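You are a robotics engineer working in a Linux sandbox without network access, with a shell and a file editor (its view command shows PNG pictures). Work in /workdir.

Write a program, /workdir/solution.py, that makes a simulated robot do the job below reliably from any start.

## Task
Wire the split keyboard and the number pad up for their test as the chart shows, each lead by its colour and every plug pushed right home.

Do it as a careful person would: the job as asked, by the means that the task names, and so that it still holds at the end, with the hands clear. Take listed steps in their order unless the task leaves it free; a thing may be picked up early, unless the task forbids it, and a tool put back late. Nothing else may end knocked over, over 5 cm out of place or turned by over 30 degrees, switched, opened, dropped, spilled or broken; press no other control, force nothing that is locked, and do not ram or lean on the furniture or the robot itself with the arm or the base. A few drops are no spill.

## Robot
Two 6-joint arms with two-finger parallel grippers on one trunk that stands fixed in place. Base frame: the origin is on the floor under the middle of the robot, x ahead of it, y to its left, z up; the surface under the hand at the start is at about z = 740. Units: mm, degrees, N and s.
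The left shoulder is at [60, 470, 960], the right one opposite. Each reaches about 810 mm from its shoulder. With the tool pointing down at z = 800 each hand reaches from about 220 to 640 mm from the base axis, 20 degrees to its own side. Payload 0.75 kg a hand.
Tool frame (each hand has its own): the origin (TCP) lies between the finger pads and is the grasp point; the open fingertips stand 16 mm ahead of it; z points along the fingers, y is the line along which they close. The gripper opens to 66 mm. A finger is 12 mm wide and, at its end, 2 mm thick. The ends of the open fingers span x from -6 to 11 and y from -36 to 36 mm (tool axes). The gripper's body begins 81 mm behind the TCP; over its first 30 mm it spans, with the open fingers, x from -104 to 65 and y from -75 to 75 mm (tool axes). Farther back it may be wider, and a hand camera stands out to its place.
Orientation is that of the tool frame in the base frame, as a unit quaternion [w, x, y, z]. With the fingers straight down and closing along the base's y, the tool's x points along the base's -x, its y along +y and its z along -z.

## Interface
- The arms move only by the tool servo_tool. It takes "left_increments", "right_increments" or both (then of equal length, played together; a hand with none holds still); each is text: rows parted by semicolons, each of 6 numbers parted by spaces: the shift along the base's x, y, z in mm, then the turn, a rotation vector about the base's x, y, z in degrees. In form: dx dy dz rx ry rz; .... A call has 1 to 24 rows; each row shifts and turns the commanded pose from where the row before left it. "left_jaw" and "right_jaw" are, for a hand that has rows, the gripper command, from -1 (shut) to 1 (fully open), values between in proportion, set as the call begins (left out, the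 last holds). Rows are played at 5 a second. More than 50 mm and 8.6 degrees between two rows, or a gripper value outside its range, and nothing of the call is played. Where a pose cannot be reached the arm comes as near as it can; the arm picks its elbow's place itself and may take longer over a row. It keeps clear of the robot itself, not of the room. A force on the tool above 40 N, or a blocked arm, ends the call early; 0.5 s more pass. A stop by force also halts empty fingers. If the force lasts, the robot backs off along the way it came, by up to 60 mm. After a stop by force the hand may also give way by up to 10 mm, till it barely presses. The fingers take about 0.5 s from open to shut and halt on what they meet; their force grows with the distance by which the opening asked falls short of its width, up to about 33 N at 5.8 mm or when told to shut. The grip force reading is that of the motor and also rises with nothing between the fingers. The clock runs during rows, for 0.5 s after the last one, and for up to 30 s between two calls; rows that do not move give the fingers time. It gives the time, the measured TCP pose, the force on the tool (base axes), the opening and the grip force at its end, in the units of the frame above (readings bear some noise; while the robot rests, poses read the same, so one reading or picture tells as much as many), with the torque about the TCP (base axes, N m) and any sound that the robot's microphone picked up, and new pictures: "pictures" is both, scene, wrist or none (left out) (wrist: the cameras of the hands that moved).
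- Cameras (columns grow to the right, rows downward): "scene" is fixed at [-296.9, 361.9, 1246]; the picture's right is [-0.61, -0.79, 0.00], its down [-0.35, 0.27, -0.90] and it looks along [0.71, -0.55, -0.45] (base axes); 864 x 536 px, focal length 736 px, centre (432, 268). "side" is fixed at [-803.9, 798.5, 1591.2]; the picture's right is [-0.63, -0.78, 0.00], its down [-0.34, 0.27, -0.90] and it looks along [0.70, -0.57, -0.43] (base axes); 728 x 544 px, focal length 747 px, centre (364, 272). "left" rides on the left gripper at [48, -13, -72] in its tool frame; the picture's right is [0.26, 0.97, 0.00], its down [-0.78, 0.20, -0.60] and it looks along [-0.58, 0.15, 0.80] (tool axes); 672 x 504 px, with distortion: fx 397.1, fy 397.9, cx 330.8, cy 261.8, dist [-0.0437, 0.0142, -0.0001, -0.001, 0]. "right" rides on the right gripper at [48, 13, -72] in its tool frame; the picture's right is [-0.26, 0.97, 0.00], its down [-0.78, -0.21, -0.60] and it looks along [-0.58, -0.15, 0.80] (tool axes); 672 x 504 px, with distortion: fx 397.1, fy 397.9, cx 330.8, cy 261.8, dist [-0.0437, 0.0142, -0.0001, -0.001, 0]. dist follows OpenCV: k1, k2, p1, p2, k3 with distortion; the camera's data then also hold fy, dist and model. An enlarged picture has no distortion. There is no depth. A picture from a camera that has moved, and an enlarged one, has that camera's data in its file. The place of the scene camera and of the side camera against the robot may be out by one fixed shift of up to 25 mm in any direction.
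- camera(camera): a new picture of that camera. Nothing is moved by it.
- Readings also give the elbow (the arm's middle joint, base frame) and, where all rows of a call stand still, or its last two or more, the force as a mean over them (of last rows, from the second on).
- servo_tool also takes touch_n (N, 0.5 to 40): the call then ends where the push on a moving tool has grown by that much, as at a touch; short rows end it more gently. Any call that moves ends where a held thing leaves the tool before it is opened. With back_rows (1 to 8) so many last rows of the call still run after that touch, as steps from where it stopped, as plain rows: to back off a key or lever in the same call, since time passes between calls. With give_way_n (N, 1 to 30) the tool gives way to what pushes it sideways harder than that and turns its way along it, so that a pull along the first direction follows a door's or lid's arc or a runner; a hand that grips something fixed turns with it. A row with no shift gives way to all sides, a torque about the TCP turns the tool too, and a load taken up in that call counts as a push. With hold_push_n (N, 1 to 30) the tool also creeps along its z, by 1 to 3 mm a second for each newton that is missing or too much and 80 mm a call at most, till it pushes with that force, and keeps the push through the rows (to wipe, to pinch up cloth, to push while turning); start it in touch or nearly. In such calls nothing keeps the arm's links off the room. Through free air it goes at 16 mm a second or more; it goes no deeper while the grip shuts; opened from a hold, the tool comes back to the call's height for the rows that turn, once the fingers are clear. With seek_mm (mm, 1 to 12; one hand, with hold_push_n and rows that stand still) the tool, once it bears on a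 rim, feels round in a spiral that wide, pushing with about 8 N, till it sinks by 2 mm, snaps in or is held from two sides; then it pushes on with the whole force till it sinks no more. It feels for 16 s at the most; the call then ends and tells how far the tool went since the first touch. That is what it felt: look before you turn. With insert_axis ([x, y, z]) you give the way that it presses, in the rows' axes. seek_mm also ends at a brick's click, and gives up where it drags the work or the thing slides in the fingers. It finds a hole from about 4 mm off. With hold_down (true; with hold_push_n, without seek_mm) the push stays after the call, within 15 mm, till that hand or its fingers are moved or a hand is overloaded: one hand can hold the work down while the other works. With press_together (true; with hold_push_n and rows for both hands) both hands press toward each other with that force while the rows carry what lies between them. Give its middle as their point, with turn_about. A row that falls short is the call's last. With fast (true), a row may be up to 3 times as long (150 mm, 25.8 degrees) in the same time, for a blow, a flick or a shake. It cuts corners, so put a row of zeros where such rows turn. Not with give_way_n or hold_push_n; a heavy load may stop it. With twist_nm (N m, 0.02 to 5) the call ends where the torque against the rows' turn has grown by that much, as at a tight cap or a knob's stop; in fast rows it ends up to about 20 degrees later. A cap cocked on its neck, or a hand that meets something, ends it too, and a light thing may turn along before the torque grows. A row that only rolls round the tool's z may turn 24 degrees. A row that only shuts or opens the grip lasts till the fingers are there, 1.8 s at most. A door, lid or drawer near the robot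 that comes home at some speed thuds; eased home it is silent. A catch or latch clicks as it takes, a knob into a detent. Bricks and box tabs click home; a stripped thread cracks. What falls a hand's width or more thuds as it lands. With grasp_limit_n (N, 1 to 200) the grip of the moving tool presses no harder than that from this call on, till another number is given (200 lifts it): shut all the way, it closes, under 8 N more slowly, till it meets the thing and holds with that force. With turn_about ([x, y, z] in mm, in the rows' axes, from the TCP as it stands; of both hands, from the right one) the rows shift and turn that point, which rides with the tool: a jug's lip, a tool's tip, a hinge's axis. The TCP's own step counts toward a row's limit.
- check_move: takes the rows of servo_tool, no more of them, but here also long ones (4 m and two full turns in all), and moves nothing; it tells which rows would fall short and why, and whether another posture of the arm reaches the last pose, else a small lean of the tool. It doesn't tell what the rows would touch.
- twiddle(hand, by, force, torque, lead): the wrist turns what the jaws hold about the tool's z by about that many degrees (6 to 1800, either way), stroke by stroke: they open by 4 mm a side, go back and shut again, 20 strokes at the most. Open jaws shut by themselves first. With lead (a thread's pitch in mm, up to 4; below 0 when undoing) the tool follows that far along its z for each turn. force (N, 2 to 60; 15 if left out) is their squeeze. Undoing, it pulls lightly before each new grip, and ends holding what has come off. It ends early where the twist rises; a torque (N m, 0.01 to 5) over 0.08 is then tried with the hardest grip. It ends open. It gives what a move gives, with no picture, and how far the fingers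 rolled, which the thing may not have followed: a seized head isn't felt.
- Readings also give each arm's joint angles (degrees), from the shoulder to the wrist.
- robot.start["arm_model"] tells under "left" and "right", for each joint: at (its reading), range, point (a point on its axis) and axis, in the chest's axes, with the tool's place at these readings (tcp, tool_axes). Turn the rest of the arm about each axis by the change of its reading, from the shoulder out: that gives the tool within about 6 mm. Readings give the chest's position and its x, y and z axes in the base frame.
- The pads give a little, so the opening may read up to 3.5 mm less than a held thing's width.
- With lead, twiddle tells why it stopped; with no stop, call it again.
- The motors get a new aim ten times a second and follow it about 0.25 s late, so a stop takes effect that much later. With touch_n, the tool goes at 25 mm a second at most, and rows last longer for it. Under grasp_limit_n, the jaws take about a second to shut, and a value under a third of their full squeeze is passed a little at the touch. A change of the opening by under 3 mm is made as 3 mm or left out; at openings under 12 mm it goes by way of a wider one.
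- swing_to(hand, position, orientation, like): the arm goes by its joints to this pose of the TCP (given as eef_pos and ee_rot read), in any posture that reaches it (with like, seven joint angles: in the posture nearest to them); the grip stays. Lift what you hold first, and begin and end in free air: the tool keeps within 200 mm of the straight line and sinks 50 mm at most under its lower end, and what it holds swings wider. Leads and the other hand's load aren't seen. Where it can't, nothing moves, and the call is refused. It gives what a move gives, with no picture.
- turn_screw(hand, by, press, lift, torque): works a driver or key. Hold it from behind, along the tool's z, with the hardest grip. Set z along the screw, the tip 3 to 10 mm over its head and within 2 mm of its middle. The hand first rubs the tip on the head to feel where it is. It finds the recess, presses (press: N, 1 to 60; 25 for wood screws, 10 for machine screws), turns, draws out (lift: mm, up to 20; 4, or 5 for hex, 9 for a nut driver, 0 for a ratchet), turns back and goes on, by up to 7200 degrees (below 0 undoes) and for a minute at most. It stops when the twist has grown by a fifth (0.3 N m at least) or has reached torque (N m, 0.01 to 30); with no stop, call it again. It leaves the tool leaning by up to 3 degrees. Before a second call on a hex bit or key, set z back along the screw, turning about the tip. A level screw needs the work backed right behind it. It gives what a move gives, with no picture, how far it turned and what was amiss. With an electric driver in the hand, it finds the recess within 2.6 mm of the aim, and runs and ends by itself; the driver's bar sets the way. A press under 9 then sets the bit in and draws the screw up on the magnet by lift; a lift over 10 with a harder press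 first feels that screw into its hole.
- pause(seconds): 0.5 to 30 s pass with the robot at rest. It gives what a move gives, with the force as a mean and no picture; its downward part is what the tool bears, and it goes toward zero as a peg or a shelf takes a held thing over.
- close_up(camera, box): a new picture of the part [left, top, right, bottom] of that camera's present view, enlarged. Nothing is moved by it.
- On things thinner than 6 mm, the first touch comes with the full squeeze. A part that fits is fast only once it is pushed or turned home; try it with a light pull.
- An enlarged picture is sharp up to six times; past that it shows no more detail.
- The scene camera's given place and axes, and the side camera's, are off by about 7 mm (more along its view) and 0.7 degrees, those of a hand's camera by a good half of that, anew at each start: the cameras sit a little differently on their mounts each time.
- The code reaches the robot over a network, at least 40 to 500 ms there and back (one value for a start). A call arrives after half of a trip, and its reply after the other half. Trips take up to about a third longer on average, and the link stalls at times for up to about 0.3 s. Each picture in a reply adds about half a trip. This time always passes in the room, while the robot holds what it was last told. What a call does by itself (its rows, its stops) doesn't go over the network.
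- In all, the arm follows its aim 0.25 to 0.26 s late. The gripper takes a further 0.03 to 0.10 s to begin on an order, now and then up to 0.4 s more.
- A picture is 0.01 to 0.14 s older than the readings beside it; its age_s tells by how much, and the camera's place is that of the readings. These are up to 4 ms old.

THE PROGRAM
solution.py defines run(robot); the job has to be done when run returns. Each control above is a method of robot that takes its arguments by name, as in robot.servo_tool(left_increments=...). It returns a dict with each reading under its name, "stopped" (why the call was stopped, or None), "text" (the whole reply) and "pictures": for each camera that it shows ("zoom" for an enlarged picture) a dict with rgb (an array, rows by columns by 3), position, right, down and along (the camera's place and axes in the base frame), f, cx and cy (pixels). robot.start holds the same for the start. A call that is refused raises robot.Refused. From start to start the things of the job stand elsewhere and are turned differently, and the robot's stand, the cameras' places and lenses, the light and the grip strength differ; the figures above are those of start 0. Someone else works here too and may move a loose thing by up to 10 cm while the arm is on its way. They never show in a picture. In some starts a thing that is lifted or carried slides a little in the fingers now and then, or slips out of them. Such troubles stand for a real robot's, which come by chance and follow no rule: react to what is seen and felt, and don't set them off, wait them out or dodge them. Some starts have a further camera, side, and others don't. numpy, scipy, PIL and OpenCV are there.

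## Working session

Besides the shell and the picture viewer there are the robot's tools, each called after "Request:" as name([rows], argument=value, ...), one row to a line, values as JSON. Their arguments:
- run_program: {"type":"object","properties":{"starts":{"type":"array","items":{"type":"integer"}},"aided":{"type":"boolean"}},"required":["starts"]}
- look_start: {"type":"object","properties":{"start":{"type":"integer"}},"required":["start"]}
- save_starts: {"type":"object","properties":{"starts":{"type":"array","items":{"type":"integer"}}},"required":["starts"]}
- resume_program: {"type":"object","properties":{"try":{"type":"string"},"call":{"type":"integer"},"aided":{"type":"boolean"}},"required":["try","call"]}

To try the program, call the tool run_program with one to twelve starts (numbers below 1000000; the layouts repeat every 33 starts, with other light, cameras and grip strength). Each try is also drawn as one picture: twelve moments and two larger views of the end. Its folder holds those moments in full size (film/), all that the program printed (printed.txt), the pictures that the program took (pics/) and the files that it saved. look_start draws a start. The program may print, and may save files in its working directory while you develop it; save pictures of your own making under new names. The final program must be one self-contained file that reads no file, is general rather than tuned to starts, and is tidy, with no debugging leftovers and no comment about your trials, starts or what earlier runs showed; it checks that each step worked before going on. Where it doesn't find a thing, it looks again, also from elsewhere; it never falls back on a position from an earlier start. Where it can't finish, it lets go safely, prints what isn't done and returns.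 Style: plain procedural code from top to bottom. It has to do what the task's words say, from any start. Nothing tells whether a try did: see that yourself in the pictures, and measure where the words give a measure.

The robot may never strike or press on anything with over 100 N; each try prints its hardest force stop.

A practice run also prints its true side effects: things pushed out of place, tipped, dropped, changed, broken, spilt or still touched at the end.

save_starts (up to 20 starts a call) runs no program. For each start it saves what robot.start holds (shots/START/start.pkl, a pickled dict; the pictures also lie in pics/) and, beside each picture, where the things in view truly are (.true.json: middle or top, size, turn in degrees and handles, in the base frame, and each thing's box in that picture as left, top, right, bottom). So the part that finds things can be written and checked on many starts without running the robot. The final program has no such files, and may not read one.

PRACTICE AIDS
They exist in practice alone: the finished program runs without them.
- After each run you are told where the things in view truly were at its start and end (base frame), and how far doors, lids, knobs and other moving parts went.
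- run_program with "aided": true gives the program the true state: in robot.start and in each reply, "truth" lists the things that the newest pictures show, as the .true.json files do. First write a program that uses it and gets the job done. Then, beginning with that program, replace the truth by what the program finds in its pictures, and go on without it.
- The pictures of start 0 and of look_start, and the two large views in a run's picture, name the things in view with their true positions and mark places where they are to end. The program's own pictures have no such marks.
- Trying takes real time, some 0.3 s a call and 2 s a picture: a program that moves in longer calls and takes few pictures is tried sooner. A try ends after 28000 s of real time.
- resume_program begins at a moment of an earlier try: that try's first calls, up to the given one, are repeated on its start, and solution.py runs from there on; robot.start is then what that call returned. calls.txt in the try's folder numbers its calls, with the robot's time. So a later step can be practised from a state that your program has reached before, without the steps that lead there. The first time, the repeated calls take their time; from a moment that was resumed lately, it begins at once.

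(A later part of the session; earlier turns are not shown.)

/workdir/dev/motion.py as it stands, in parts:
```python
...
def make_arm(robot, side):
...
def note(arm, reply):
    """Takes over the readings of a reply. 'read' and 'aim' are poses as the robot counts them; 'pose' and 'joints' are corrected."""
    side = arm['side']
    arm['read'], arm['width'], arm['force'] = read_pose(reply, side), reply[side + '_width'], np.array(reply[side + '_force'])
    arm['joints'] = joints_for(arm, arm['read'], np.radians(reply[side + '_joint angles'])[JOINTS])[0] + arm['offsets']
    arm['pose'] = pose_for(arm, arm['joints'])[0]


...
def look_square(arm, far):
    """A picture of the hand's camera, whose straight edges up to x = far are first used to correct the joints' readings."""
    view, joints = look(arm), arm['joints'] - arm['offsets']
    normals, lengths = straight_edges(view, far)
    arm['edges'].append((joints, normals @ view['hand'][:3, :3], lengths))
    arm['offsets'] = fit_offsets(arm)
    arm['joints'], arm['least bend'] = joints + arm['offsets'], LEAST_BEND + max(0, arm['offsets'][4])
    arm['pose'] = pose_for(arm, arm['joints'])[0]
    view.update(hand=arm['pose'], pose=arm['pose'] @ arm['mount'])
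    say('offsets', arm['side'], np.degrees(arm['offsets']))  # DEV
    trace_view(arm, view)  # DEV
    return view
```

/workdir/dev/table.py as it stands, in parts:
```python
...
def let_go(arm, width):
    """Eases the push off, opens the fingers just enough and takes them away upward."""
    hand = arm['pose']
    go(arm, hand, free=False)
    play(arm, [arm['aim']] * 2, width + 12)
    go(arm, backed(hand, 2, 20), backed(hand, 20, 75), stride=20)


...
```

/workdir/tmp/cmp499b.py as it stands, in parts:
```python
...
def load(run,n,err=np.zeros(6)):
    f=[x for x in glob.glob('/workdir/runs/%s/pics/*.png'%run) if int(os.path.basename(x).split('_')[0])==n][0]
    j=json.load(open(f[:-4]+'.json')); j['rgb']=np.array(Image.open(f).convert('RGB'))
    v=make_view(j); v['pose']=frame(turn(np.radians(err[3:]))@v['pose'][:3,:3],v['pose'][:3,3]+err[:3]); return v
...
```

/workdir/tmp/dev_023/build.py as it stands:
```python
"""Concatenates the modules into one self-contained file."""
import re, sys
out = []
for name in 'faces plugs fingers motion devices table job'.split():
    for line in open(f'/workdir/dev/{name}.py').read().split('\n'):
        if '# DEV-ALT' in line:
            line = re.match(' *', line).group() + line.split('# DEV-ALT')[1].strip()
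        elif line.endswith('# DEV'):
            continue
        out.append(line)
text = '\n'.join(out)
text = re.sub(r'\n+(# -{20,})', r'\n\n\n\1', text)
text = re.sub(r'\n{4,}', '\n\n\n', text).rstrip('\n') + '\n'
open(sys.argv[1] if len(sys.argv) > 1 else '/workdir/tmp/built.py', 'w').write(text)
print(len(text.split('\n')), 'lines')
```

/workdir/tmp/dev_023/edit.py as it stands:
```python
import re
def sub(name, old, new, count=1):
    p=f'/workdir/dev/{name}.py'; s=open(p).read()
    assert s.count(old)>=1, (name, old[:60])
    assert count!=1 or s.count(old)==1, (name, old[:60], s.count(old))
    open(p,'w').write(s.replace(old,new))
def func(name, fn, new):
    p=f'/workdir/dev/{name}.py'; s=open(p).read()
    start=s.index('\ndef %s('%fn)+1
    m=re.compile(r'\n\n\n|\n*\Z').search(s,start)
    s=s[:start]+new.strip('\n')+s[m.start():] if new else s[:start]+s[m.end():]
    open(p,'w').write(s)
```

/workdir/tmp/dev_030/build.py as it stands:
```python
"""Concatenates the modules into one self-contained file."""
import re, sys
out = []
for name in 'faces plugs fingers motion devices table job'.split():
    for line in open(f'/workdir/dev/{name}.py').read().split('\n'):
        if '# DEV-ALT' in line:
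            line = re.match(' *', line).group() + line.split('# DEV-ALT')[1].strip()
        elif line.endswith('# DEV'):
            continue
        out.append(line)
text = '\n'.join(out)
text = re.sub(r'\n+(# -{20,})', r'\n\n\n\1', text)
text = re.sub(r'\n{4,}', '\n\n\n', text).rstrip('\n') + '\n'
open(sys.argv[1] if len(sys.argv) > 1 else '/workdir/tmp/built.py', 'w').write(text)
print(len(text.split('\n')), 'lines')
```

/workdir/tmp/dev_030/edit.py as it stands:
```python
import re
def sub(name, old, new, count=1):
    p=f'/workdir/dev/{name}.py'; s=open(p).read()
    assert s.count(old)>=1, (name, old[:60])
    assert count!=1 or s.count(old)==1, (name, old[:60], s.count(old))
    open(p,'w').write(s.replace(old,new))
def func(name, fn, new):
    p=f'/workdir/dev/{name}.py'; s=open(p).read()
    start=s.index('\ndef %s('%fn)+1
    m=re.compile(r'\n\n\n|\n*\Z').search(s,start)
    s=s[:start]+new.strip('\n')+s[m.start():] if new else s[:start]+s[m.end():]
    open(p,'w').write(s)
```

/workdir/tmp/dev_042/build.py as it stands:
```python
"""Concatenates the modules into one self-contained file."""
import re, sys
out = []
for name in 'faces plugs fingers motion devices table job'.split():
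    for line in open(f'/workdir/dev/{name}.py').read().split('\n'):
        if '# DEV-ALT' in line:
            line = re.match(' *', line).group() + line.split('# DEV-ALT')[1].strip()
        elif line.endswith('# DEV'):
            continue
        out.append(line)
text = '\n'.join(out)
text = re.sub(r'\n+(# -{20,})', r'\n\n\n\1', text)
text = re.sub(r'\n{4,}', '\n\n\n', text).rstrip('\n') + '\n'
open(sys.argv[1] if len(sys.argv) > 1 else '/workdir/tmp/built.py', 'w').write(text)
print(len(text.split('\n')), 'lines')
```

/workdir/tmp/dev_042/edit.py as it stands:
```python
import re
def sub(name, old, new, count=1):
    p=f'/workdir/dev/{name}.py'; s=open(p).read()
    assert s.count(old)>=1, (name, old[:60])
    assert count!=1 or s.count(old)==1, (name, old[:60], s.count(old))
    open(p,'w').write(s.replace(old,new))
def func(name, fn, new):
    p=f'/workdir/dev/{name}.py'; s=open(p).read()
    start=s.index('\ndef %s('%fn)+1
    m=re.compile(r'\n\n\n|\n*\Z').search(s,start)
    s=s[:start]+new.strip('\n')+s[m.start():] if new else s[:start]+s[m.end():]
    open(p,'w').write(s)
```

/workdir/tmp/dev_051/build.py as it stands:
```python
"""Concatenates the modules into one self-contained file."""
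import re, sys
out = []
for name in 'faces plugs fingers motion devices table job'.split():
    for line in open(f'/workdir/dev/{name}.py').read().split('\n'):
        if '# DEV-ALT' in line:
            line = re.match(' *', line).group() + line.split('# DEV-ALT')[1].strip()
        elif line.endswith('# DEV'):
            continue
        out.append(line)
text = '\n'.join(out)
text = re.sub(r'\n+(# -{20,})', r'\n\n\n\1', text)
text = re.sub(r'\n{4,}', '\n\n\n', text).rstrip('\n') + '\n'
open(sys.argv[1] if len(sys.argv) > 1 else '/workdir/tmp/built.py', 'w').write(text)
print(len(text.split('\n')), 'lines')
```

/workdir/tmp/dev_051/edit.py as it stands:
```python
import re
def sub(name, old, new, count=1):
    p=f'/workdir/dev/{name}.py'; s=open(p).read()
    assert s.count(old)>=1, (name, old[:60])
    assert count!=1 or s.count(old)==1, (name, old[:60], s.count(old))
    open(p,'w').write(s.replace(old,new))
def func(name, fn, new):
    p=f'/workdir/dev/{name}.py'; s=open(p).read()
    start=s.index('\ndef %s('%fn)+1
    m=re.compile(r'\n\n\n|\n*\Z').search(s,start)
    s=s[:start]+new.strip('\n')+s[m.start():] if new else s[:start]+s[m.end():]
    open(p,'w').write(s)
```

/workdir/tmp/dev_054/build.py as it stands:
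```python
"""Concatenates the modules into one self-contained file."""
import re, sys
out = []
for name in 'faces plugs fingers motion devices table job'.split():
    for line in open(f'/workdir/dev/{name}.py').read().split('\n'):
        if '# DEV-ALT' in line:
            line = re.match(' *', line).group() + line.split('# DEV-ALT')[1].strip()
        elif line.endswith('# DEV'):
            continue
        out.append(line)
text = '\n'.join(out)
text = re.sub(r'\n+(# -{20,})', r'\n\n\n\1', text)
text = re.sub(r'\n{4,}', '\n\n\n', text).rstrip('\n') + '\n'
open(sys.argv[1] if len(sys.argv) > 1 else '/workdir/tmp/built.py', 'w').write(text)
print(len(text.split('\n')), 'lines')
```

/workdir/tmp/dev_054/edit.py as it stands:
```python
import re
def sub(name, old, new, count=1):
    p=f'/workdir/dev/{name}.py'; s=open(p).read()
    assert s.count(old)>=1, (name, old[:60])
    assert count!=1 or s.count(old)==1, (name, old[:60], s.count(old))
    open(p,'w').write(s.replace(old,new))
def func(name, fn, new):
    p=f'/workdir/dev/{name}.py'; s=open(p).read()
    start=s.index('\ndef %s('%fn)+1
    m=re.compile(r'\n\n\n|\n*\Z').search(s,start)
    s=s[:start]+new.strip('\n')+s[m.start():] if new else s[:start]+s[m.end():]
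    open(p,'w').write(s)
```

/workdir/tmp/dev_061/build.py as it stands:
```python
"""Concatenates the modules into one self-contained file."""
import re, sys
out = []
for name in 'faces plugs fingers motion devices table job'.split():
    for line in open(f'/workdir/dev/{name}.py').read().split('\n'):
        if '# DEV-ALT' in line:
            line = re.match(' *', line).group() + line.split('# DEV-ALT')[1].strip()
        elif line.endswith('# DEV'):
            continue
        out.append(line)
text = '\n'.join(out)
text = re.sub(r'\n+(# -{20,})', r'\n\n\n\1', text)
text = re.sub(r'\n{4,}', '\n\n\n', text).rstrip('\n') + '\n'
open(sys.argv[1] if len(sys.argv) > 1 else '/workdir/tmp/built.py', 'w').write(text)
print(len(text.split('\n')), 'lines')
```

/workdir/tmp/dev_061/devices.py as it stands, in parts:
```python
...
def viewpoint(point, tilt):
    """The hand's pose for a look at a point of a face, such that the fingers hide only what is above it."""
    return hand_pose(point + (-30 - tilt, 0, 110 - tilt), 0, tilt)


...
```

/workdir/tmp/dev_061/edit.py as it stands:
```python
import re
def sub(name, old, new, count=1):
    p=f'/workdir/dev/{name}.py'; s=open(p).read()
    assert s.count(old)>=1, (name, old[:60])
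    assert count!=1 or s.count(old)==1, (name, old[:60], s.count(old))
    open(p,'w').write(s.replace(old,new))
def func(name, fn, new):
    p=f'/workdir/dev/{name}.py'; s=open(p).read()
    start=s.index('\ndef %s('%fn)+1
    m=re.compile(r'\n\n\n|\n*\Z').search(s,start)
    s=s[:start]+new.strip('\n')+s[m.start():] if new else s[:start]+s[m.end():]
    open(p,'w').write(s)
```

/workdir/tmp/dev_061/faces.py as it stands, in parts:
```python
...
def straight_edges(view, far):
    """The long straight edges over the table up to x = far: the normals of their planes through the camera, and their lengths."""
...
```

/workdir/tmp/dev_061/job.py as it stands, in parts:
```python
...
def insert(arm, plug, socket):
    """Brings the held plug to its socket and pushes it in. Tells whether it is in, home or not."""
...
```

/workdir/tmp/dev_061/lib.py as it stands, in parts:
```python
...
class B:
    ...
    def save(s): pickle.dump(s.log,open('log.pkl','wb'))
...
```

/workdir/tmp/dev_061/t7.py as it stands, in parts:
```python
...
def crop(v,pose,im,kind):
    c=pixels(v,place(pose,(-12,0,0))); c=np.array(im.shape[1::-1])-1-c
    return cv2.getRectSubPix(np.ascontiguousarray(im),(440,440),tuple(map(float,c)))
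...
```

```bash
cd /workdir; python - <<'E'
import glob,pickle,os,sys,numpy as np
sys.path.insert(0,'dev')
np.set_printoptions(precision=2,suppress=True)
allv=[]
for run in sorted(glob.glob('runs/063_start*')+glob.glob('runs/055_start*')+glob.glob('runs/053_start*')):
    fs=sorted(glob.glob(run+'/v/*.pkl')); ms={int(os.path.basename(f)[:4]):pickle.load(open(f,'rb')) for f in fs if int(os.path.basename(f)[:4])<110}
    row=[]
    for n,m in ms.items():
        z=ms.get(n+1)
        if z and m['focal'][0]<420 and 870<z['focal'][0]<930 and z['side']==m['side']:
            # shift of a point 170 mm before the camera, across the line of sight
            p=np.r_[0,-45,170,1]; d=(np.linalg.inv(z['pose'])@m['pose']@p-p)[:2]
            row.append(np.linalg.norm(d))
    allv+=row; print(run[5:],np.array(row))
print(np.percentile(allv,[50,90,99,100]))
E
```

```text
053_start339 [0.48 0.52 0.51 0.02 0.26 0.23 0.17 0.49 0.28 0.39]
053_start372 [0.16 0.03 0.24 0.31 0.68 0.46 0.68 0.74 1.34 0.29]
055_start406 [0.52 0.51 0.26 0.33 0.56 0.26 0.54 1.74 0.41 0.23]
055_start439 [0.51 0.21 0.37 0.49 0.41 0.35 0.39 0.42 0.39 0.45]
055_start444 [0.06 1.04 0.41 0.76 0.31 1.19 0.19 0.28 0.34 0.56]
055_start446 [0.58 0.22 0.34 0.41 0.51 0.51 0.41 0.37 0.21 0.33]
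055_start447 [0.26 0.51 0.52 0.22 0.19 0.25 0.48 0.4  0.28 0.2 ]
055_start448 [0.99 0.29 0.34 1.52 0.58 0.37 0.53 0.27 0.71 0.67]
055_start449 [0.52 0.18 0.28 0.48 0.14 0.33 0.07 0.25 0.38 0.39]
055_start450 [0.51 0.3  1.26 0.1  0.15 0.52 0.55 0.46 0.08 0.05]
055_start453 [0.41 0.57 0.33 1.35 0.35 0.19 0.66 0.5  0.37 0.37]
055_start455 [0.93 0.82 0.37 0.6  0.5  0.33 0.72 0.31 0.33 0.9 ]
055_start459 [0.23 0.41 0.45 0.24 0.21 0.48 0.39 0.29 0.68 0.08]
055_start461 [0.47 0.91 0.35 0.47 0.29 0.41 0.28 0.54 0.41 0.16]
063_start499 [0.37 0.59 0.33 0.18 0.49 0.26 0.51 0.19 0.28 0.11]
[0.39 0.71 1.44 1.74]
```

Request:
save_starts(starts=[501])

```text
shots/501: start.pkl, pics/000_scene.true.json, pics/000_right.true.json, pics/000_left.true.json, pics/000_side.true.json
```

```bash
cd /workdir; cat > /tmp/e201.py <<'E'
from edit import *
sub('motion', """    normals, lengths = straight_edges(view, far)
""", """    crept = view['hand'] @ inverse(arm['pose'])  # the hand creeps on a little after its last reading
    normals, lengths = straight_edges(view, far)
""")
sub('motion', """    view.update(hand=arm['pose'], pose=arm['pose'] @ arm['mount'])
""", """    view.update(hand=crept @ arm['pose'], pose=crept @ arm['pose'] @ arm['mount'])
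""")
E
cd dev; PYTHONPATH=.:$PYTHONPATH python /tmp/e201.py; cd ..; echo 100000 > tmp/maxcalls.txt; : > tmp/only.txt; cat > solution.py <<'E'
import sys; sys.path.insert(0,'/workdir/dev'); from job import *
import pickle
def run(robot):
    now = robot.start
    spy = Spy(robot); spy.start = pickle.load(open('/workdir/shots/501/start.pkl','rb'))
    arm = make_arm(spy, 'right'); note(arm, now); arm['aim'] = arm['read']; arm['unsure'] = 3
    D['out'] = sys.stdout
    let_go(arm, 14.8)
    for y in (-253, -480, -253, -150, -253):
        target = viewpoint(np.array([520, y, 780.]), 20)
        fly(arm, target, OPEN)
        print('MISS', arm['pose'][:3,3] - target[:3,3], 'drift', arm['drift'][:3], arm['unsure'])
E
```

```text
(no output)
```

Request:
resume_program(try="061_start501", call=280)

```text
start 501: the program ran to its end; ended at 394 s after 8 calls; force stops 0; side effects: none; picture: runs/066_start501/film.png
truly, at the start (base frame, mm): red test lead middle [492.0, 69.0, 743.0]; red small jack plug middle [487.0, 222.0, 745.0], turned 2.0 degrees; red small jack plug middle [498.0, -85.0, 745.0], turned -178.0 degrees; blue test lead middle [323.0, -60.0, 742.0]; blue narrow usb plug middle [298.0, 179.0, 744.0], turned 6.0 degrees; blue wide usb plug middle [348.0, -300.0, 745.0], turned -174.0 degrees; yellow test lead middle [412.0, 114.0, 743.0]; yellow narrow usb plug middle [402.0, 279.0, 744.0], turned 3.0 degrees; yellow wide usb plug middle [421.0, -53.0, 745.0], turned -177.0 degrees; white test lead middle [455.0, -310.0, 745.0]; white large jack plug middle [430.0, -146.0, 747.0], turned -1.0 degrees; white large jack plug middle [468.0, -475.0, 747.0], turned 171.0 degrees; black test lead middle [420.0, -374.0, 743.0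]; black power plug middle [481.0, -208.0, 746.0], turned -20.0 degrees; black power plug middle [377.0, -544.0, 746.0], turned 169.0 degrees; left keyboard half middle [555.0, 73.0, 786.0], turned 95.0 degrees
truly, at the end (base frame, mm): red test lead middle [492.0, 69.0, 743.0]; red small jack plug middle [487.0, 222.0, 745.0], turned 2.0 degrees; red small jack plug middle [498.0, -85.0, 745.0], turned -178.0 degrees; blue test lead middle [326.0, -60.0, 742.0]; blue narrow usb plug middle [298.0, 179.0, 744.0], turned 6.0 degrees; blue wide usb plug middle [360.0, -298.0, 745.0], turned -175.0 degrees; yellow test lead middle [412.0, 114.0, 743.0]; yellow narrow usb plug middle [402.0, 279.0, 744.0], turned 3.0 degrees; yellow wide usb plug middle [421.0, -53.0, 745.0], turned -177.0 degrees; white test lead middle [387.0, -294.0, 755.0]; white large jack plug middle [508.0, -254.0, 780.0], turned -91.0 degrees; black test lead middle [429.0, -396.0, 761.0]; black power plug middle [506.0, -302.0, 780.0], turned -90.0 degrees; black power plug middle [505.0, -497.0, 780.0], turned -90.0 degrees; number pad middle [573.0, -62.0, 786.0], turned 90.0 degrees; left keyboard half middle [572.0, 74.0, 786.0], turned 91.0 degrees
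    #1 r 2 at [ 495.7 -249.3  792.3] aim [ 7.29  3.78 11.38] F [13. -4. -1.] w 13.50  t382/3
    #2 r 2 at [ 487.7 -241.9  790.7] aim [15.29 -3.62 12.98] F [ 7. -4.  1.] w 27.70  t383/4
    #3 r 6 at [ 452.8 -227.   861.7] aim [ 25.93 -19.4   19.65] F [ 7.  5. -4.] w 26.70  t385/5
UNSURE 2.51 [ 16.98 -15.3    3.9 ]
    #4 r 2 at [ 464.4 -244.5  869.9] aim [ 27.33 -19.97  21.71] F [ 5.  4. -3.] w 65.70  t386/6
UNSURE 2.51 [ 16.   -17.58   3.69]
MISS [-5.6  8.5 -0.1] drift [ 14.   -14.     3.69] 2.511060635332834
    #5 r 9 at [ 463.9 -475.8  869.8] aim [ 23.68 -17.93   7.2 ] F [1. 1. 4.] w 65.70  t389/7
UNSURE 1.51 [ 20.23 -14.99   4.02]
MISS [-6.1  4.2 -0.2] drift [ 14.   -14.     4.02] 1.511060635332834
    #6 r 9 at [ 469.8 -247.2  870.6] aim [ 17.65 -18.55   7.86] F [2. 0. 3.] w 65.70  t391/8
UNSURE 0.51 [ 15.96 -23.03   3.37]
MISS [-0.2  5.8  0.6] drift [ 14.   -14.     3.37] 0.511060635332834
    #7 r 4 at [ 469.  -152.3  866.7] aim [18.39 -4.87 16.44] F [-8. -7.  1.] w 65.70  t393/8
UNSURE -0.27 [ 14.92 -11.97   6.29]
MISS [-1.  -2.3 -3.3] drift [ 14.   -11.97   6.29] -0.2681562251501919
    #8 r 4 at [ 475.5 -255.5  870.9] aim [14.45 -9.93 19.7 ] F [ 9.  7. -3.] w 65.70  t394/9
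MISS [ 5.5 -2.5  0.9] drift [ 9.32 -9.82  5.46] -0.2681562251501919
```

```bash
cd /workdir; python dev/build.py /workdir/solution.py; cp solution.py tmp/solution_067.py; rm -rf tmp/dev_067; cp -r dev tmp/dev_067; diff tmp/solution_061.py solution.py; grep -n "DEV\|say(\|jot(\|open(\|pickle" solution.py; python -m pyflakes solution.py 2>/dev/null; python -c "import ast;ast.parse(open('solution.py').read());print('ok')"; ls runs | grep -o "start[0-9]*" | sort -u | sed 's/start//' | sort -n | tail -5
```

```text
1717 lines
575c575
<            'snapped': False, 'popped': False, 'stated mount': mount, 'mount': mount, 'view': make_view(robot.start['pictures'][side])}
---
>            'unsure': 0, 'snapped': False, 'popped': False, 'stated mount': mount, 'mount': mount, 'view': make_view(robot.start['pictures'][side])}
677c677
<             reply['stopped'] = halted
---
>             reply['stopped'], arm['unsure'] = halted, 3
705a706,707
>     if arm['unsure'] > 0:  # at a stop, the robot may have drawn its aim far back while the hand was held fast
>         arm['aim'], arm['unsure'] = moved(arm['aim'], (arm['drift'] - drift)[:3]), arm['unsure'] - far
773a776
>     crept = view['hand'] @ inverse(arm['pose'])  # the hand creeps on a little after its last reading
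779c782
<     view.update(hand=arm['pose'], pose=arm['pose'] @ arm['mount'])
---
>     view.update(hand=crept @ arm['pose'], pose=crept @ arm['pose'] @ arm['mount'])
ok
518
520
522
523
526
```

Request:
run_program(starts=[529,531,532,534,536,538,540,543,546,549,554,558])

```text
start 529: the program ran to its end; ended at 1020 s after 784 calls; force stops 0; side effects: none; picture: runs/067_start529/film.png
truly, at the start (base frame, mm): red test lead middle [460.0, 142.0, 743.0]; red small jack plug middle [467.0, 296.0, 745.0], turned -3.0 degrees; red small jack plug middle [455.0, -12.0, 745.0], turned 178.0 degrees; blue test lead middle [285.0, -109.0, 742.0]; blue narrow usb plug middle [295.0, 131.0, 744.0], turned -2.0 degrees; blue wide usb plug middle [276.0, -350.0, 745.0], turned 178.0 degrees; yellow test lead middle [323.0, 27.0, 743.0]; yellow narrow usb plug middle [323.0, 193.0, 744.0], turned 0.0 degrees; yellow wide usb plug middle [322.0, -139.0, 745.0], turned 180.0 degrees; white test lead middle [406.0, -274.0, 743.0]; white large jack plug middle [393.0, -107.0, 747.0], turned 5.0 degrees; white large jack plug middle [421.0, -440.0, 747.0], turned -175.0 degrees; black test lead middle [249.0, -243.0, 743.0]; black power plug middle [250.0, -67.0, 746.0], turned 0.0 degrees; black power plug middle [249.0, -420.0, 746.0], turned 180.0 degrees; left keyboard half middle [522.0, 75.0, 786.0], turned 90.0 degrees
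truly, at the end (base frame, mm): red test lead middle [367.0, 142.0, 767.0]; red small jack plug middle [441.0, 185.0, 778.0], turned -91.0 degrees; red small jack plug middle [459.0, 111.0, 780.0], turned 89.0 degrees; blue test lead middle [343.0, -84.0, 757.0]; blue narrow usb plug middle [455.0, 41.0, 780.0], turned -90.0 degrees; blue wide usb plug middle [455.0, -206.0, 780.0], turned -90.0 degrees; yellow test lead middle [367.0, -120.0, 764.0]; yellow narrow usb plug middle [455.0, -75.0, 780.0], turned -90.0 degrees; yellow wide usb plug middle [455.0, -158.0, 780.0], turned -89.0 degrees; white test lead middle [394.0, -313.0, 761.0]; white large jack plug middle [466.0, -254.0, 780.0], turned -90.0 degrees; white large jack plug middle [466.0, -397.0, 780.0], turned 90.0 degrees; black test lead middle [374.0, -401.0, 764.0]; black power plug middle [456.0, -302.0, 780.0], turned -90.0 degrees; black power plug middle [456.0, -497.0, 780.0], turned -90.0 degrees; right keyboard half middle [505.0, 219.0, 785.0], turned 90.0 degrees

start 531: the program ran to its end; ended at 1376 s after 832 calls; force stops 1, the hardest at 40 N; side effects: none; picture: runs/067_start531/film.png
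truly, at the start (base frame, mm): red test lead middle [435.0, 42.0, 743.0]; red small jack plug middle [461.0, 194.0, 745.0], turned -9.0 degrees; red small jack plug middle [411.0, -110.0, 745.0], turned 171.0 degrees; blue test lead middle [385.0, -169.0, 743.0]; blue narrow usb plug middle [353.0, 70.0, 744.0], turned 8.0 degrees; blue wide usb plug middle [417.0, -408.0, 745.0], turned -172.0 degrees; yellow test lead middle [298.0, 115.0, 743.0]; yellow narrow usb plug middle [305.0, 280.0, 744.0], turned -3.0 degrees; yellow wide usb plug middle [289.0, -52.0, 745.0], turned 177.0 degrees; white test lead middle [403.0, -386.0, 743.0]; white large jack plug middle [435.0, -222.0, 747.0], turned -11.0 degrees; white large jack plug middle [373.0, -550.0, 747.0], turned 169.0 degrees; black test lead middle [335.0, -283.0, 743.0]; black power plug middle [360.0, -109.0, 746.0], turned -8.0 degrees; black power plug middle [311.0, -459.0, 746.0], turned 172.0 degrees; left keyboard half middle [522.0, 75.0, 786.0], turned 90.0 degrees
truly, at the end (base frame, mm): red test lead middle [429.0, 131.0, 785.0]; red small jack plug middle [459.0, 181.0, 780.0], turned 90.0 degrees; red small jack plug middle [459.0, 110.0, 780.0], turned -91.0 degrees; blue test lead middle [354.0, -59.0, 758.0]; blue narrow usb plug middle [455.0, 40.0, 780.0], turned -91.0 degrees; blue wide usb plug middle [455.0, -206.0, 780.0], turned -90.0 degrees; yellow test lead middle [368.0, -116.0, 765.0]; yellow narrow usb plug middle [455.0, -67.0, 780.0], turned -90.0 degrees; yellow wide usb plug middle [455.0, -158.0, 780.0], turned -90.0 degrees; white test lead middle [392.0, -311.0, 768.0]; white large jack plug middle [466.0, -254.0, 780.0], turned -90.0 degrees; white large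 jack plug middle [466.0, -397.0, 780.0], turned -91.0 degrees; black test lead middle [374.0, -402.0, 765.0]; black power plug middle [456.0, -302.0, 780.0], turned -90.0 degrees; black power plug middle [456.0, -497.0, 780.0], turned -90.0 degrees; right keyboard half middle [523.0, 216.0, 786.0], turned 90.0 degrees

start 532: the program ran to its end; ended at 1078 s after 804 calls; force stops 0; side effects: none; picture: runs/067_start532/film.png
truly, at the start (base frame, mm): red test lead middle [461.0, 57.0, 743.0]; red small jack plug middle [488.0, 209.0, 745.0], turned -10.0 degrees; red small jack plug middle [436.0, -95.0, 745.0], turned 170.0 degrees; blue test lead middle [410.0, -132.0, 742.0]; blue narrow usb plug middle [354.0, 102.0, 744.0], turned 15.0 degrees; blue wide usb plug middle [453.0, -369.0, 745.0], turned -172.0 degrees; yellow test lead middle [345.0, 57.0, 743.0]; yellow narrow usb plug middle [308.0, 218.0, 744.0], turned 13.0 degrees; yellow wide usb plug middle [381.0, -105.0, 745.0], turned -167.0 degrees; white test lead middle [472.0, -407.0, 743.0]; white large jack plug middle [477.0, -240.0, 747.0], turned 2.0 degrees; white large jack plug middle [466.0, -574.0, 747.0], turned 178.0 degrees; black test lead middle [485.0, -306.0, 744.0]; black power plug middle [489.0, -130.0, 746.0], turned -4.0 degrees; black power plug middle [507.0, -479.0, 746.0], turned -167.0 degrees; left keyboard half middle [569.0, 19.0, 786.0], turned 93.0 degrees
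truly, at the end (base frame, mm): red test lead middle [447.0, 105.0, 761.0]; red small jack plug middle [508.0, 129.0, 780.0], turned -87.0 degrees; red small jack plug middle [509.0, 55.0, 780.0], turned 91.0 degrees; blue test lead middle [394.0, -125.0, 761.0]; blue narrow usb plug middle [505.0, -15.0, 780.0], turned 90.0 degrees; blue wide usb plug middle [506.0, -256.0, 780.0], turned 90.0 degrees; yellow test lead middle [418.0, -165.0, 762.0]; yellow narrow usb plug middle [505.0, -115.0, 780.0], turned -90.0 degrees; yellow wide usb plug middle [506.0, -208.0, 780.0], turned -90.0 degrees; white test lead middle [427.0, -378.0, 772.0]; white large jack plug middle [516.0, -304.0, 780.0], turned 90.0 degrees; white large jack plug middle [516.0, -447.0, 780.0], turned -89.0 degrees; black test lead middle [426.0, -443.0, 765.0]; black power plug middle [506.0, -352.0, 780.0], turned 90.0 degrees; black power plug middle [506.0, -547.0, 780.0], turned 90.0 degrees; right keyboard half middle [570.0, 168.0, 786.0], turned 93.0 degrees

start 534: the program ran to its end; ended at 972 s after 676 calls; force stops 0; side effects: none; picture: runs/067_start534/film.png
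truly, at the start (base frame, mm): red test lead middle [492.0, 69.0, 743.0]; red small jack plug middle [487.0, 222.0, 745.0], turned 2.0 degrees; red small jack plug middle [498.0, -85.0, 745.0], turned -178.0 degrees; blue test lead middle [323.0, -60.0, 742.0]; blue narrow usb plug middle [298.0, 179.0, 744.0], turned 6.0 degrees; blue wide usb plug middle [348.0, -300.0, 745.0], turned -174.0 degrees; yellow test lead middle [412.0, 114.0, 743.0]; yellow narrow usb plug middle [402.0, 279.0, 744.0], turned 3.0 degrees; yellow wide usb plug middle [421.0, -53.0, 745.0], turned -177.0 degrees; white test lead middle [455.0, -310.0, 745.0]; white large jack plug middle [430.0, -146.0, 747.0], turned -1.0 degrees; white large jack plug middle [468.0, -475.0, 747.0], turned 171.0 degrees; black test lead middle [420.0, -374.0, 743.0]; black power plug middle [481.0, -208.0, 746.0], turned -20.0 degrees; black power plug middle [377.0, -544.0, 746.0], turned 169.0 degrees; left keyboard half middle [555.0, 73.0, 786.0], turned 95.0 degrees
truly, at the end (base frame, mm): red test lead middle [456.0, 155.0, 766.0]; red small jack plug middle [491.0, 186.0, 778.0], turned -89.0 degrees; red small jack plug middle [509.0, 109.0, 780.0], turned -90.0 degrees; blue test lead middle [393.0, -85.0, 758.0]; blue narrow usb plug middle [505.0, 40.0, 780.0], turned -90.0 degrees; blue wide usb plug middle [505.0, -206.0, 780.0], turned -90.0 degrees; yellow test lead middle [418.0, -118.0, 763.0]; yellow narrow usb plug middle [505.0, -72.0, 780.0], turned -90.0 degrees; yellow wide usb plug middle [505.0, -158.0, 780.0], turned -90.0 degrees; white test lead middle [428.0, -321.0, 767.0]; white large jack plug middle [516.0, -254.0, 780.0], turned -90.0 degrees; white large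 jack plug middle [516.0, -397.0, 780.0], turned -90.0 degrees; black test lead middle [428.0, -406.0, 762.0]; black power plug middle [506.0, -302.0, 780.0], turned -90.0 degrees; black power plug middle [506.0, -497.0, 780.0], turned -90.0 degrees; right keyboard half middle [554.0, 222.0, 785.0], turned 91.0 degrees

start 536: the program ran to its end; ended at 1077 s after 673 calls; force stops 0; side effects: none; picture: runs/067_start536/film.png
truly, at the start (base frame, mm): red test lead middle [413.0, 113.0, 743.0]; red small jack plug middle [443.0, 264.0, 745.0], turned -11.0 degrees; red small jack plug middle [384.0, -38.0, 745.0], turned 169.0 degrees; blue test lead middle [299.0, -108.0, 742.0]; blue narrow usb plug middle [258.0, 125.0, 744.0], turned 20.0 degrees; blue wide usb plug middle [307.0, -349.0, 745.0], turned 180.0 degrees; yellow test lead middle [325.0, 55.0, 743.0]; yellow narrow usb plug middle [281.0, 215.0, 744.0], turned 16.0 degrees; yellow wide usb plug middle [368.0, -106.0, 745.0], turned -165.0 degrees; white test lead middle [409.0, -270.0, 743.0]; white large jack plug middle [426.0, -104.0, 747.0], turned -6.0 degrees; white large jack plug middle [394.0, -436.0, 747.0], turned 174.0 degrees; black test lead middle [322.0, -374.0, 743.0]; black power plug middle [322.0, -197.0, 746.0], turned 0.0 degrees; black power plug middle [323.0, -551.0, 746.0], turned -180.0 degrees; left keyboard half middle [506.0, 69.0, 786.0], turned 88.0 degrees
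truly, at the end (base frame, mm): red test lead middle [382.0, 149.0, 764.0]; red small jack plug middle [459.0, 185.0, 780.0], turned -89.0 degrees; red small jack plug middle [459.0, 104.0, 780.0], turned -92.0 degrees; blue test lead middle [342.0, -85.0, 759.0]; blue narrow usb plug middle [455.0, 34.0, 780.0], turned -90.0 degrees; blue wide usb plug middle [455.0, -206.0, 780.0], turned -90.0 degrees; yellow test lead middle [369.0, -116.0, 762.0]; yellow narrow usb plug middle [455.0, -65.0, 780.0], turned -90.0 degrees; yellow wide usb plug middle [455.0, -158.0, 780.0], turned -90.0 degrees; white test lead middle [390.0, -313.0, 768.0]; white large jack plug middle [466.0, -254.0, 780.0], turned -90.0 degrees; white large jack plug middle [466.0, -397.0, 780.0], turned -89.0 degrees; black test lead middle [373.0, -401.0, 765.0]; black power plug middle [456.0, -302.0, 780.0], turned -90.0 degrees; black power plug middle [456.0, -497.0, 780.0], turned -91.0 degrees; right keyboard half middle [523.0, 220.0, 786.0], turned 90.0 degrees

start 538: the program ran to its end; ended at 1145 s after 842 calls; force stops 0; side effects: none; picture: runs/067_start538/film.png
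truly, at the start (base frame, mm): red test lead middle [487.0, 119.0, 743.0]; red small jack plug middle [487.0, 273.0, 745.0], turned 0.0 degrees; red small jack plug middle [489.0, -35.0, 745.0], turned -180.0 degrees; blue test lead middle [359.0, 54.0, 742.0]; blue narrow usb plug middle [316.0, 290.0, 744.0], turned 10.0 degrees; blue wide usb plug middle [403.0, -184.0, 745.0], turned -170.0 degrees; yellow test lead middle [384.0, 127.0, 743.0]; yellow narrow usb plug middle [377.0, 292.0, 744.0], turned 2.0 degrees; yellow wide usb plug middle [390.0, -40.0, 745.0], turned -178.0 degrees; white test lead middle [473.0, -388.0, 743.0]; white large jack plug middle [477.0, -221.0, 747.0], turned -1.0 degrees; white large jack plug middle [471.0, -555.0, 747.0], turned 179.0 degrees; black test lead middle [317.0, -320.0, 743.0]; black power plug middle [337.0, -144.0, 746.0], turned -6.0 degrees; black power plug middle [298.0, -495.0, 746.0], turned 174.0 degrees; left keyboard half middle [546.0, 75.0, 785.0], turned 85.0 degrees
truly, at the end (base frame, mm): red test lead middle [429.0, 156.0, 763.0]; red small jack plug middle [509.0, 185.0, 780.0], turned -90.0 degrees; red small jack plug middle [491.0, 110.0, 778.0], turned 91.0 degrees; blue test lead middle [384.0, -86.0, 757.0]; blue narrow usb plug middle [487.0, 40.0, 778.0], turned -90.0 degrees; blue wide usb plug middle [505.0, -206.0, 780.0], turned -90.0 degrees; yellow test lead middle [410.0, -118.0, 761.0]; yellow narrow usb plug middle [487.0, -62.0, 778.0], turned -90.0 degrees; yellow wide usb plug middle [505.0, -158.0, 780.0], turned -90.0 degrees; white test lead middle [434.0, -313.0, 763.0]; white large jack plug middle [516.0, -254.0, 780.0], turned -90.0 degrees; white large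 jack plug middle [516.0, -397.0, 780.0], turned -90.0 degrees; black test lead middle [423.0, -402.0, 772.0]; black power plug middle [506.0, -302.0, 780.0], turned -89.0 degrees; black power plug middle [506.0, -497.0, 780.0], turned -90.0 degrees; right keyboard half middle [573.0, 220.0, 786.0], turned 90.0 degrees

start 540: the program ran to its end; ended at 852 s after 692 calls; force stops 0; side effects: none; picture: runs/067_start540/film.png
truly, at the start (base frame, mm): red test lead middle [411.0, 101.0, 744.0]; red small jack plug middle [392.0, 254.0, 745.0], turned 4.0 degrees; red small jack plug middle [429.0, -52.0, 745.0], turned -176.0 degrees; blue test lead middle [295.0, -89.0, 742.0]; blue narrow usb plug middle [302.0, 151.0, 744.0], turned -2.0 degrees; blue wide usb plug middle [288.0, -331.0, 745.0], turned 178.0 degrees; yellow test lead middle [397.0, 104.0, 743.0]; yellow narrow usb plug middle [455.0, 259.0, 744.0], turned -21.0 degrees; yellow wide usb plug middle [338.0, -52.0, 745.0], turned 159.0 degrees; white test lead middle [420.0, -388.0, 743.0]; white large jack plug middle [397.0, -223.0, 747.0], turned 8.0 degrees; white large jack plug middle [446.0, -553.0, 747.0], turned -172.0 degrees; black test lead middle [392.0, -304.0, 743.0]; black power plug middle [365.0, -130.0, 746.0], turned 9.0 degrees; black power plug middle [420.0, -479.0, 746.0], turned -171.0 degrees; left keyboard half middle [500.0, 77.0, 785.0], turned 86.0 degrees
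truly, at the end (base frame, mm): red test lead middle [360.0, 161.0, 767.0]; red small jack plug middle [441.0, 194.0, 778.0], turned -91.0 degrees; red small jack plug middle [441.0, 113.0, 778.0], turned 90.0 degrees; blue test lead middle [335.0, -82.0, 757.0]; blue narrow usb plug middle [437.0, 43.0, 777.0], turned -90.0 degrees; blue wide usb plug middle [455.0, -206.0, 780.0], turned -90.0 degrees; yellow test lead middle [368.0, -110.0, 762.0]; yellow narrow usb plug middle [455.0, -65.0, 780.0], turned -90.0 degrees; yellow wide usb plug middle [455.0, -158.0, 780.0], turned -90.0 degrees; white test lead middle [395.0, -319.0, 768.0]; white large jack plug middle [466.0, -254.0, 780.0], turned -90.0 degrees; white large jack plug middle [466.0, -397.0, 780.0], turned 93.0 degrees; black test lead middle [374.0, -399.0, 764.0]; black power plug middle [456.0, -302.0, 780.0], turned -90.0 degrees; black power plug middle [456.0, -497.0, 780.0], turned -90.0 degrees; right keyboard half middle [505.0, 229.0, 785.0], turned 90.0 degrees

start 543: the program ran to its end; ended at 1247 s after 725 calls; force stops 0; side effects: none; picture: runs/067_start543/film.png
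truly, at the start (base frame, mm): red test lead middle [433.0, 145.0, 743.0]; red small jack plug middle [458.0, 297.0, 745.0], turned -9.0 degrees; red small jack plug middle [410.0, -8.0, 745.0], turned 171.0 degrees; blue test lead middle [278.0, 63.0, 742.0]; blue narrow usb plug middle [259.0, 303.0, 744.0], turned 4.0 degrees; blue wide usb plug middle [296.0, -178.0, 745.0], turned -176.0 degrees; yellow test lead middle [315.0, 85.0, 743.0]; yellow narrow usb plug middle [309.0, 250.0, 744.0], turned 2.0 degrees; yellow wide usb plug middle [322.0, -82.0, 745.0], turned -178.0 degrees; white test lead middle [402.0, -313.0, 743.0]; white large jack plug middle [371.0, -149.0, 747.0], turned 11.0 degrees; white large jack plug middle [435.0, -477.0, 747.0], turned -169.0 degrees; black test lead middle [413.0, -411.0, 744.0]; black power plug middle [410.0, -234.0, 746.0], turned 2.0 degrees; black power plug middle [417.0, -587.0, 746.0], turned -179.0 degrees; left keyboard half middle [517.0, 81.0, 786.0], turned 93.0 degrees
truly, at the end (base frame, mm): red test lead middle [367.0, 150.0, 764.0]; red small jack plug middle [441.0, 191.0, 778.0], turned -90.0 degrees; red small jack plug middle [459.0, 117.0, 780.0], turned 90.0 degrees; blue test lead middle [344.0, -81.0, 759.0]; blue narrow usb plug middle [455.0, 47.0, 780.0], turned -90.0 degrees; blue wide usb plug middle [455.0, -206.0, 780.0], turned -90.0 degrees; yellow test lead middle [368.0, -115.0, 764.0]; yellow narrow usb plug middle [455.0, -64.0, 780.0], turned -90.0 degrees; yellow wide usb plug middle [455.0, -158.0, 780.0], turned -90.0 degrees; white test lead middle [396.0, -307.0, 762.0]; white large jack plug middle [466.0, -254.0, 780.0], turned -90.0 degrees; white large jack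 plug middle [466.0, -397.0, 780.0], turned 91.0 degrees; black test lead middle [374.0, -403.0, 764.0]; black power plug middle [456.0, -302.0, 780.0], turned -89.0 degrees; black power plug middle [456.0, -497.0, 780.0], turned -90.0 degrees; right keyboard half middle [505.0, 226.0, 785.0], turned 90.0 degrees

start 546: the program ran to its end; ended at 1064 s after 708 calls; force stops 0; side effects: none; picture: runs/067_start546/film.png
truly, at the start (base frame, mm): red test lead middle [504.0, 119.0, 743.0]; red small jack plug middle [498.0, 273.0, 745.0], turned 2.0 degrees; red small jack plug middle [510.0, -35.0, 745.0], turned -178.0 degrees; blue test lead middle [315.0, -105.0, 742.0]; blue narrow usb plug middle [334.0, 135.0, 744.0], turned -4.0 degrees; blue wide usb plug middle [296.0, -346.0, 745.0], turned 176.0 degrees; yellow test lead middle [381.0, 115.0, 743.0]; yellow narrow usb plug middle [317.0, 268.0, 744.0], turned 23.0 degrees; yellow wide usb plug middle [445.0, -38.0, 745.0], turned -157.0 degrees; white test lead middle [466.0, -287.0, 743.0]; white large jack plug middle [460.0, -120.0, 747.0], turned 2.0 degrees; white large jack plug middle [475.0, -453.0, 747.0], turned -177.0 degrees; black test lead middle [359.0, -371.0, 743.0]; black power plug middle [344.0, -195.0, 746.0], turned 5.0 degrees; black power plug middle [375.0, -547.0, 746.0], turned -175.0 degrees; left keyboard half middle [570.0, 70.0, 786.0], turned 91.0 degrees
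truly, at the end (base frame, mm): red test lead middle [440.0, 154.0, 761.0]; red small jack plug middle [509.0, 185.0, 780.0], turned -90.0 degrees; red small jack plug middle [509.0, 105.0, 780.0], turned 88.0 degrees; blue test lead middle [392.0, -85.0, 758.0]; blue narrow usb plug middle [505.0, 35.0, 780.0], turned -90.0 degrees; blue wide usb plug middle [505.0, -206.0, 780.0], turned -90.0 degrees; yellow test lead middle [419.0, -116.0, 762.0]; yellow narrow usb plug middle [505.0, -67.0, 780.0], turned -90.0 degrees; yellow wide usb plug middle [505.0, -158.0, 780.0], turned -90.0 degrees; white test lead middle [428.0, -317.0, 767.0]; white large jack plug middle [516.0, -254.0, 780.0], turned -90.0 degrees; white large jack plug middle [516.0, -397.0, 780.0], turned 90.0 degrees; black test lead middle [423.0, -403.0, 768.0]; black power plug middle [505.0, -302.0, 780.0], turned -89.0 degrees; black power plug middle [506.0, -497.0, 780.0], turned -90.0 degrees; right keyboard half middle [573.0, 220.0, 786.0], turned 90.0 degrees

start 549: the program ran to its end; ended at 787 s after 645 calls; force stops 0; side effects: none; picture: runs/067_start549/film.png
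truly, at the start (base frame, mm): red test lead middle [426.0, 59.0, 743.0]; red small jack plug middle [401.0, 211.0, 745.0], turned 10.0 degrees; red small jack plug middle [453.0, -93.0, 745.0], turned -170.0 degrees; blue test lead middle [293.0, -134.0, 742.0]; blue narrow usb plug middle [304.0, 105.0, 744.0], turned -2.0 degrees; blue wide usb plug middle [284.0, -376.0, 745.0], turned 178.0 degrees; yellow test lead middle [324.0, 54.0, 743.0]; yellow narrow usb plug middle [324.0, 220.0, 744.0], turned -4.0 degrees; yellow wide usb plug middle [306.0, -111.0, 745.0], turned 164.0 degrees; white test lead middle [422.0, -342.0, 743.0]; white large jack plug middle [407.0, -175.0, 747.0], turned 5.0 degrees; white large jack plug middle [438.0, -508.0, 747.0], turned -175.0 degrees; black test lead middle [332.0, -267.0, 743.0]; black power plug middle [372.0, -95.0, 746.0], turned -13.0 degrees; black power plug middle [294.0, -440.0, 746.0], turned 167.0 degrees; left keyboard half middle [514.0, 74.0, 786.0], turned 85.0 degrees
truly, at the end (base frame, mm): red test lead middle [383.0, 159.0, 762.0]; red small jack plug middle [459.0, 191.0, 780.0], turned -90.0 degrees; red small jack plug middle [459.0, 108.0, 780.0], turned 93.0 degrees; blue test lead middle [342.0, -83.0, 758.0]; blue narrow usb plug middle [455.0, 38.0, 780.0], turned -90.0 degrees; blue wide usb plug middle [455.0, -206.0, 780.0], turned -90.0 degrees; yellow test lead middle [368.0, -117.0, 762.0]; yellow narrow usb plug middle [455.0, -74.0, 780.0], turned -90.0 degrees; yellow wide usb plug middle [455.0, -158.0, 780.0], turned -90.0 degrees; white test lead middle [377.0, -319.0, 769.0]; white large jack plug middle [466.0, -254.0, 780.0], turned -90.0 degrees; white large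 jack plug middle [466.0, -397.0, 780.0], turned 96.0 degrees; black test lead middle [373.0, -402.0, 767.0]; black power plug middle [455.0, -302.0, 780.0], turned -89.0 degrees; black power plug middle [456.0, -497.0, 780.0], turned -90.0 degrees; right keyboard half middle [523.0, 226.0, 786.0], turned 90.0 degrees

start 554: the program ran to its end; ended at 1064 s after 868 calls; force stops 0; side effects: none; picture: runs/067_start554/film.png
truly, at the start (base frame, mm): red test lead middle [383.0, 111.0, 743.0]; red small jack plug middle [422.0, 260.0, 745.0], turned -15.0 degrees; red small jack plug middle [345.0, -38.0, 745.0], turned 166.0 degrees; blue test lead middle [324.0, -86.0, 742.0]; blue narrow usb plug middle [381.0, 147.0, 744.0], turned -22.0 degrees; blue wide usb plug middle [288.0, -325.0, 745.0], turned 172.0 degrees; yellow test lead middle [330.0, 64.0, 743.0]; yellow narrow usb plug middle [355.0, 227.0, 744.0], turned -12.0 degrees; yellow wide usb plug middle [304.0, -100.0, 745.0], turned 171.0 degrees; white test lead middle [393.0, -307.0, 743.0]; white large jack plug middle [376.0, -140.0, 747.0], turned 6.0 degrees; white large jack plug middle [413.0, -472.0, 747.0], turned -174.0 degrees; black test lead middle [387.0, -415.0, 744.0]; black power plug middle [426.0, -242.0, 746.0], turned -13.0 degrees; black power plug middle [347.0, -587.0, 746.0], turned 167.0 degrees; left keyboard half middle [522.0, 75.0, 786.0], turned 90.0 degrees
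truly, at the end (base frame, mm): red test lead middle [376.0, 155.0, 767.0]; red small jack plug middle [459.0, 187.0, 780.0], turned -90.0 degrees; red small jack plug middle [459.0, 115.0, 780.0], turned 89.0 degrees; blue test lead middle [343.0, -82.0, 758.0]; blue narrow usb plug middle [455.0, 44.0, 779.0], turned -90.0 degrees; blue wide usb plug middle [455.0, -206.0, 780.0], turned -90.0 degrees; yellow test lead middle [368.0, -115.0, 764.0]; yellow narrow usb plug middle [455.0, -65.0, 780.0], turned -90.0 degrees; yellow wide usb plug middle [455.0, -158.0, 780.0], turned -90.0 degrees; white test lead middle [410.0, -316.0, 762.0]; white large jack plug middle [466.0, -254.0, 780.0], turned -90.0 degrees; white large jack plug middle [466.0, -397.0, 780.0], turned 90.0 degrees; black test lead middle [377.0, -404.0, 763.0]; black power plug middle [456.0, -302.0, 780.0], turned -90.0 degrees; black power plug middle [456.0, -497.0, 780.0], turned -90.0 degrees; right keyboard half middle [523.0, 222.0, 786.0], turned 90.0 degrees

start 558: the program ran to its end; ended at 1363 s after 782 calls; force stops 0; side effects: none; picture: runs/067_start558/film.png
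truly, at the start (base frame, mm): red test lead middle [361.0, 13.0, 743.0]; red small jack plug middle [405.0, 160.0, 745.0], turned -17.0 degrees; red small jack plug middle [318.0, -135.0, 745.0], turned 164.0 degrees; blue test lead middle [216.0, 21.0, 742.0]; blue narrow usb plug middle [230.0, 261.0, 744.0], turned -3.0 degrees; yellow test lead middle [275.0, 119.0, 743.0]; yellow narrow usb plug middle [267.0, 284.0, 744.0], turned 3.0 degrees; yellow wide usb plug middle [283.0, -47.0, 745.0], turned -177.0 degrees; white test lead middle [364.0, -386.0, 743.0]; white large jack plug middle [326.0, -223.0, 747.0], turned 13.0 degrees; white large jack plug middle [403.0, -548.0, 747.0], turned -167.0 degrees; black test lead middle [249.0, -294.0, 743.0]; black power plug middle [240.0, -117.0, 746.0], turned 3.0 degrees; left keyboard half middle [453.0, 74.0, 786.0], turned 84.0 degrees; number pad middle [472.0, -55.0, 786.0], turned 90.0 degrees; right keyboard half middle [452.0, 227.0, 785.0], turned 89.0 degrees
truly, at the end (base frame, mm): red test lead middle [317.0, 150.0, 765.0]; red small jack plug middle [391.0, 193.0, 778.0], turned -90.0 degrees; red small jack plug middle [409.0, 108.0, 780.0], turned 89.0 degrees; blue test lead middle [293.0, -89.0, 758.0]; blue narrow usb plug middle [405.0, 38.0, 780.0], turned -90.0 degrees; yellow test lead middle [318.0, -115.0, 764.0]; yellow narrow usb plug middle [405.0, -65.0, 780.0], turned -91.0 degrees; yellow wide usb plug middle [405.0, -158.0, 780.0], turned -89.0 degrees; white test lead middle [332.0, -317.0, 761.0]; white large jack plug middle [416.0, -254.0, 780.0], turned -90.0 degrees; white large jack plug middle [416.0, -397.0, 780.0], turned 90.0 degrees; black test lead middle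 [323.0, -399.0, 767.0]; black power plug middle [406.0, -302.0, 780.0], turned -89.0 degrees; black power plug middle [405.0, -497.0, 780.0], turned -92.0 degrees; right keyboard half middle [455.0, 227.0, 785.0], turned 90.0 degrees; left keyboard half middle [473.0, 73.0, 786.0], turned 90.0 degrees
```

```bash
cd /workdir; cat runs/067_*/printed.txt | wc -c; cmp solution.py tmp/solution_067.py && echo same; python - <<'E'
import glob,os
from PIL import Image, ImageDraw
runs=sorted(glob.glob('runs/067_start*'))
W,H=190,190
for part in (0,1):
    im=Image.new('RGB',(W*10,H*6))
    for r,run in enumerate(runs[6*part:6*part+6]):
        fs=sorted(glob.glob(run+'/pics/*_zoom.png'),key=lambda f:int(os.path.basename(f).split('_')[0]))[-10:]
        for c,f in enumerate(fs):
            a=Image.open(f).convert('RGB'); w,h=a.size
            a=a.crop((w//2-160,h//2-175,w//2+160,h//2+145)).resize((W,H))
            if c==0: ImageDraw.Draw(a).text((4,4),run[-3:],fill=(255,255,0))
            im.paste(a,(c*W,r*H))
    im.save('tmp/final%d.png'%part)
E
```

```text
0
same
```

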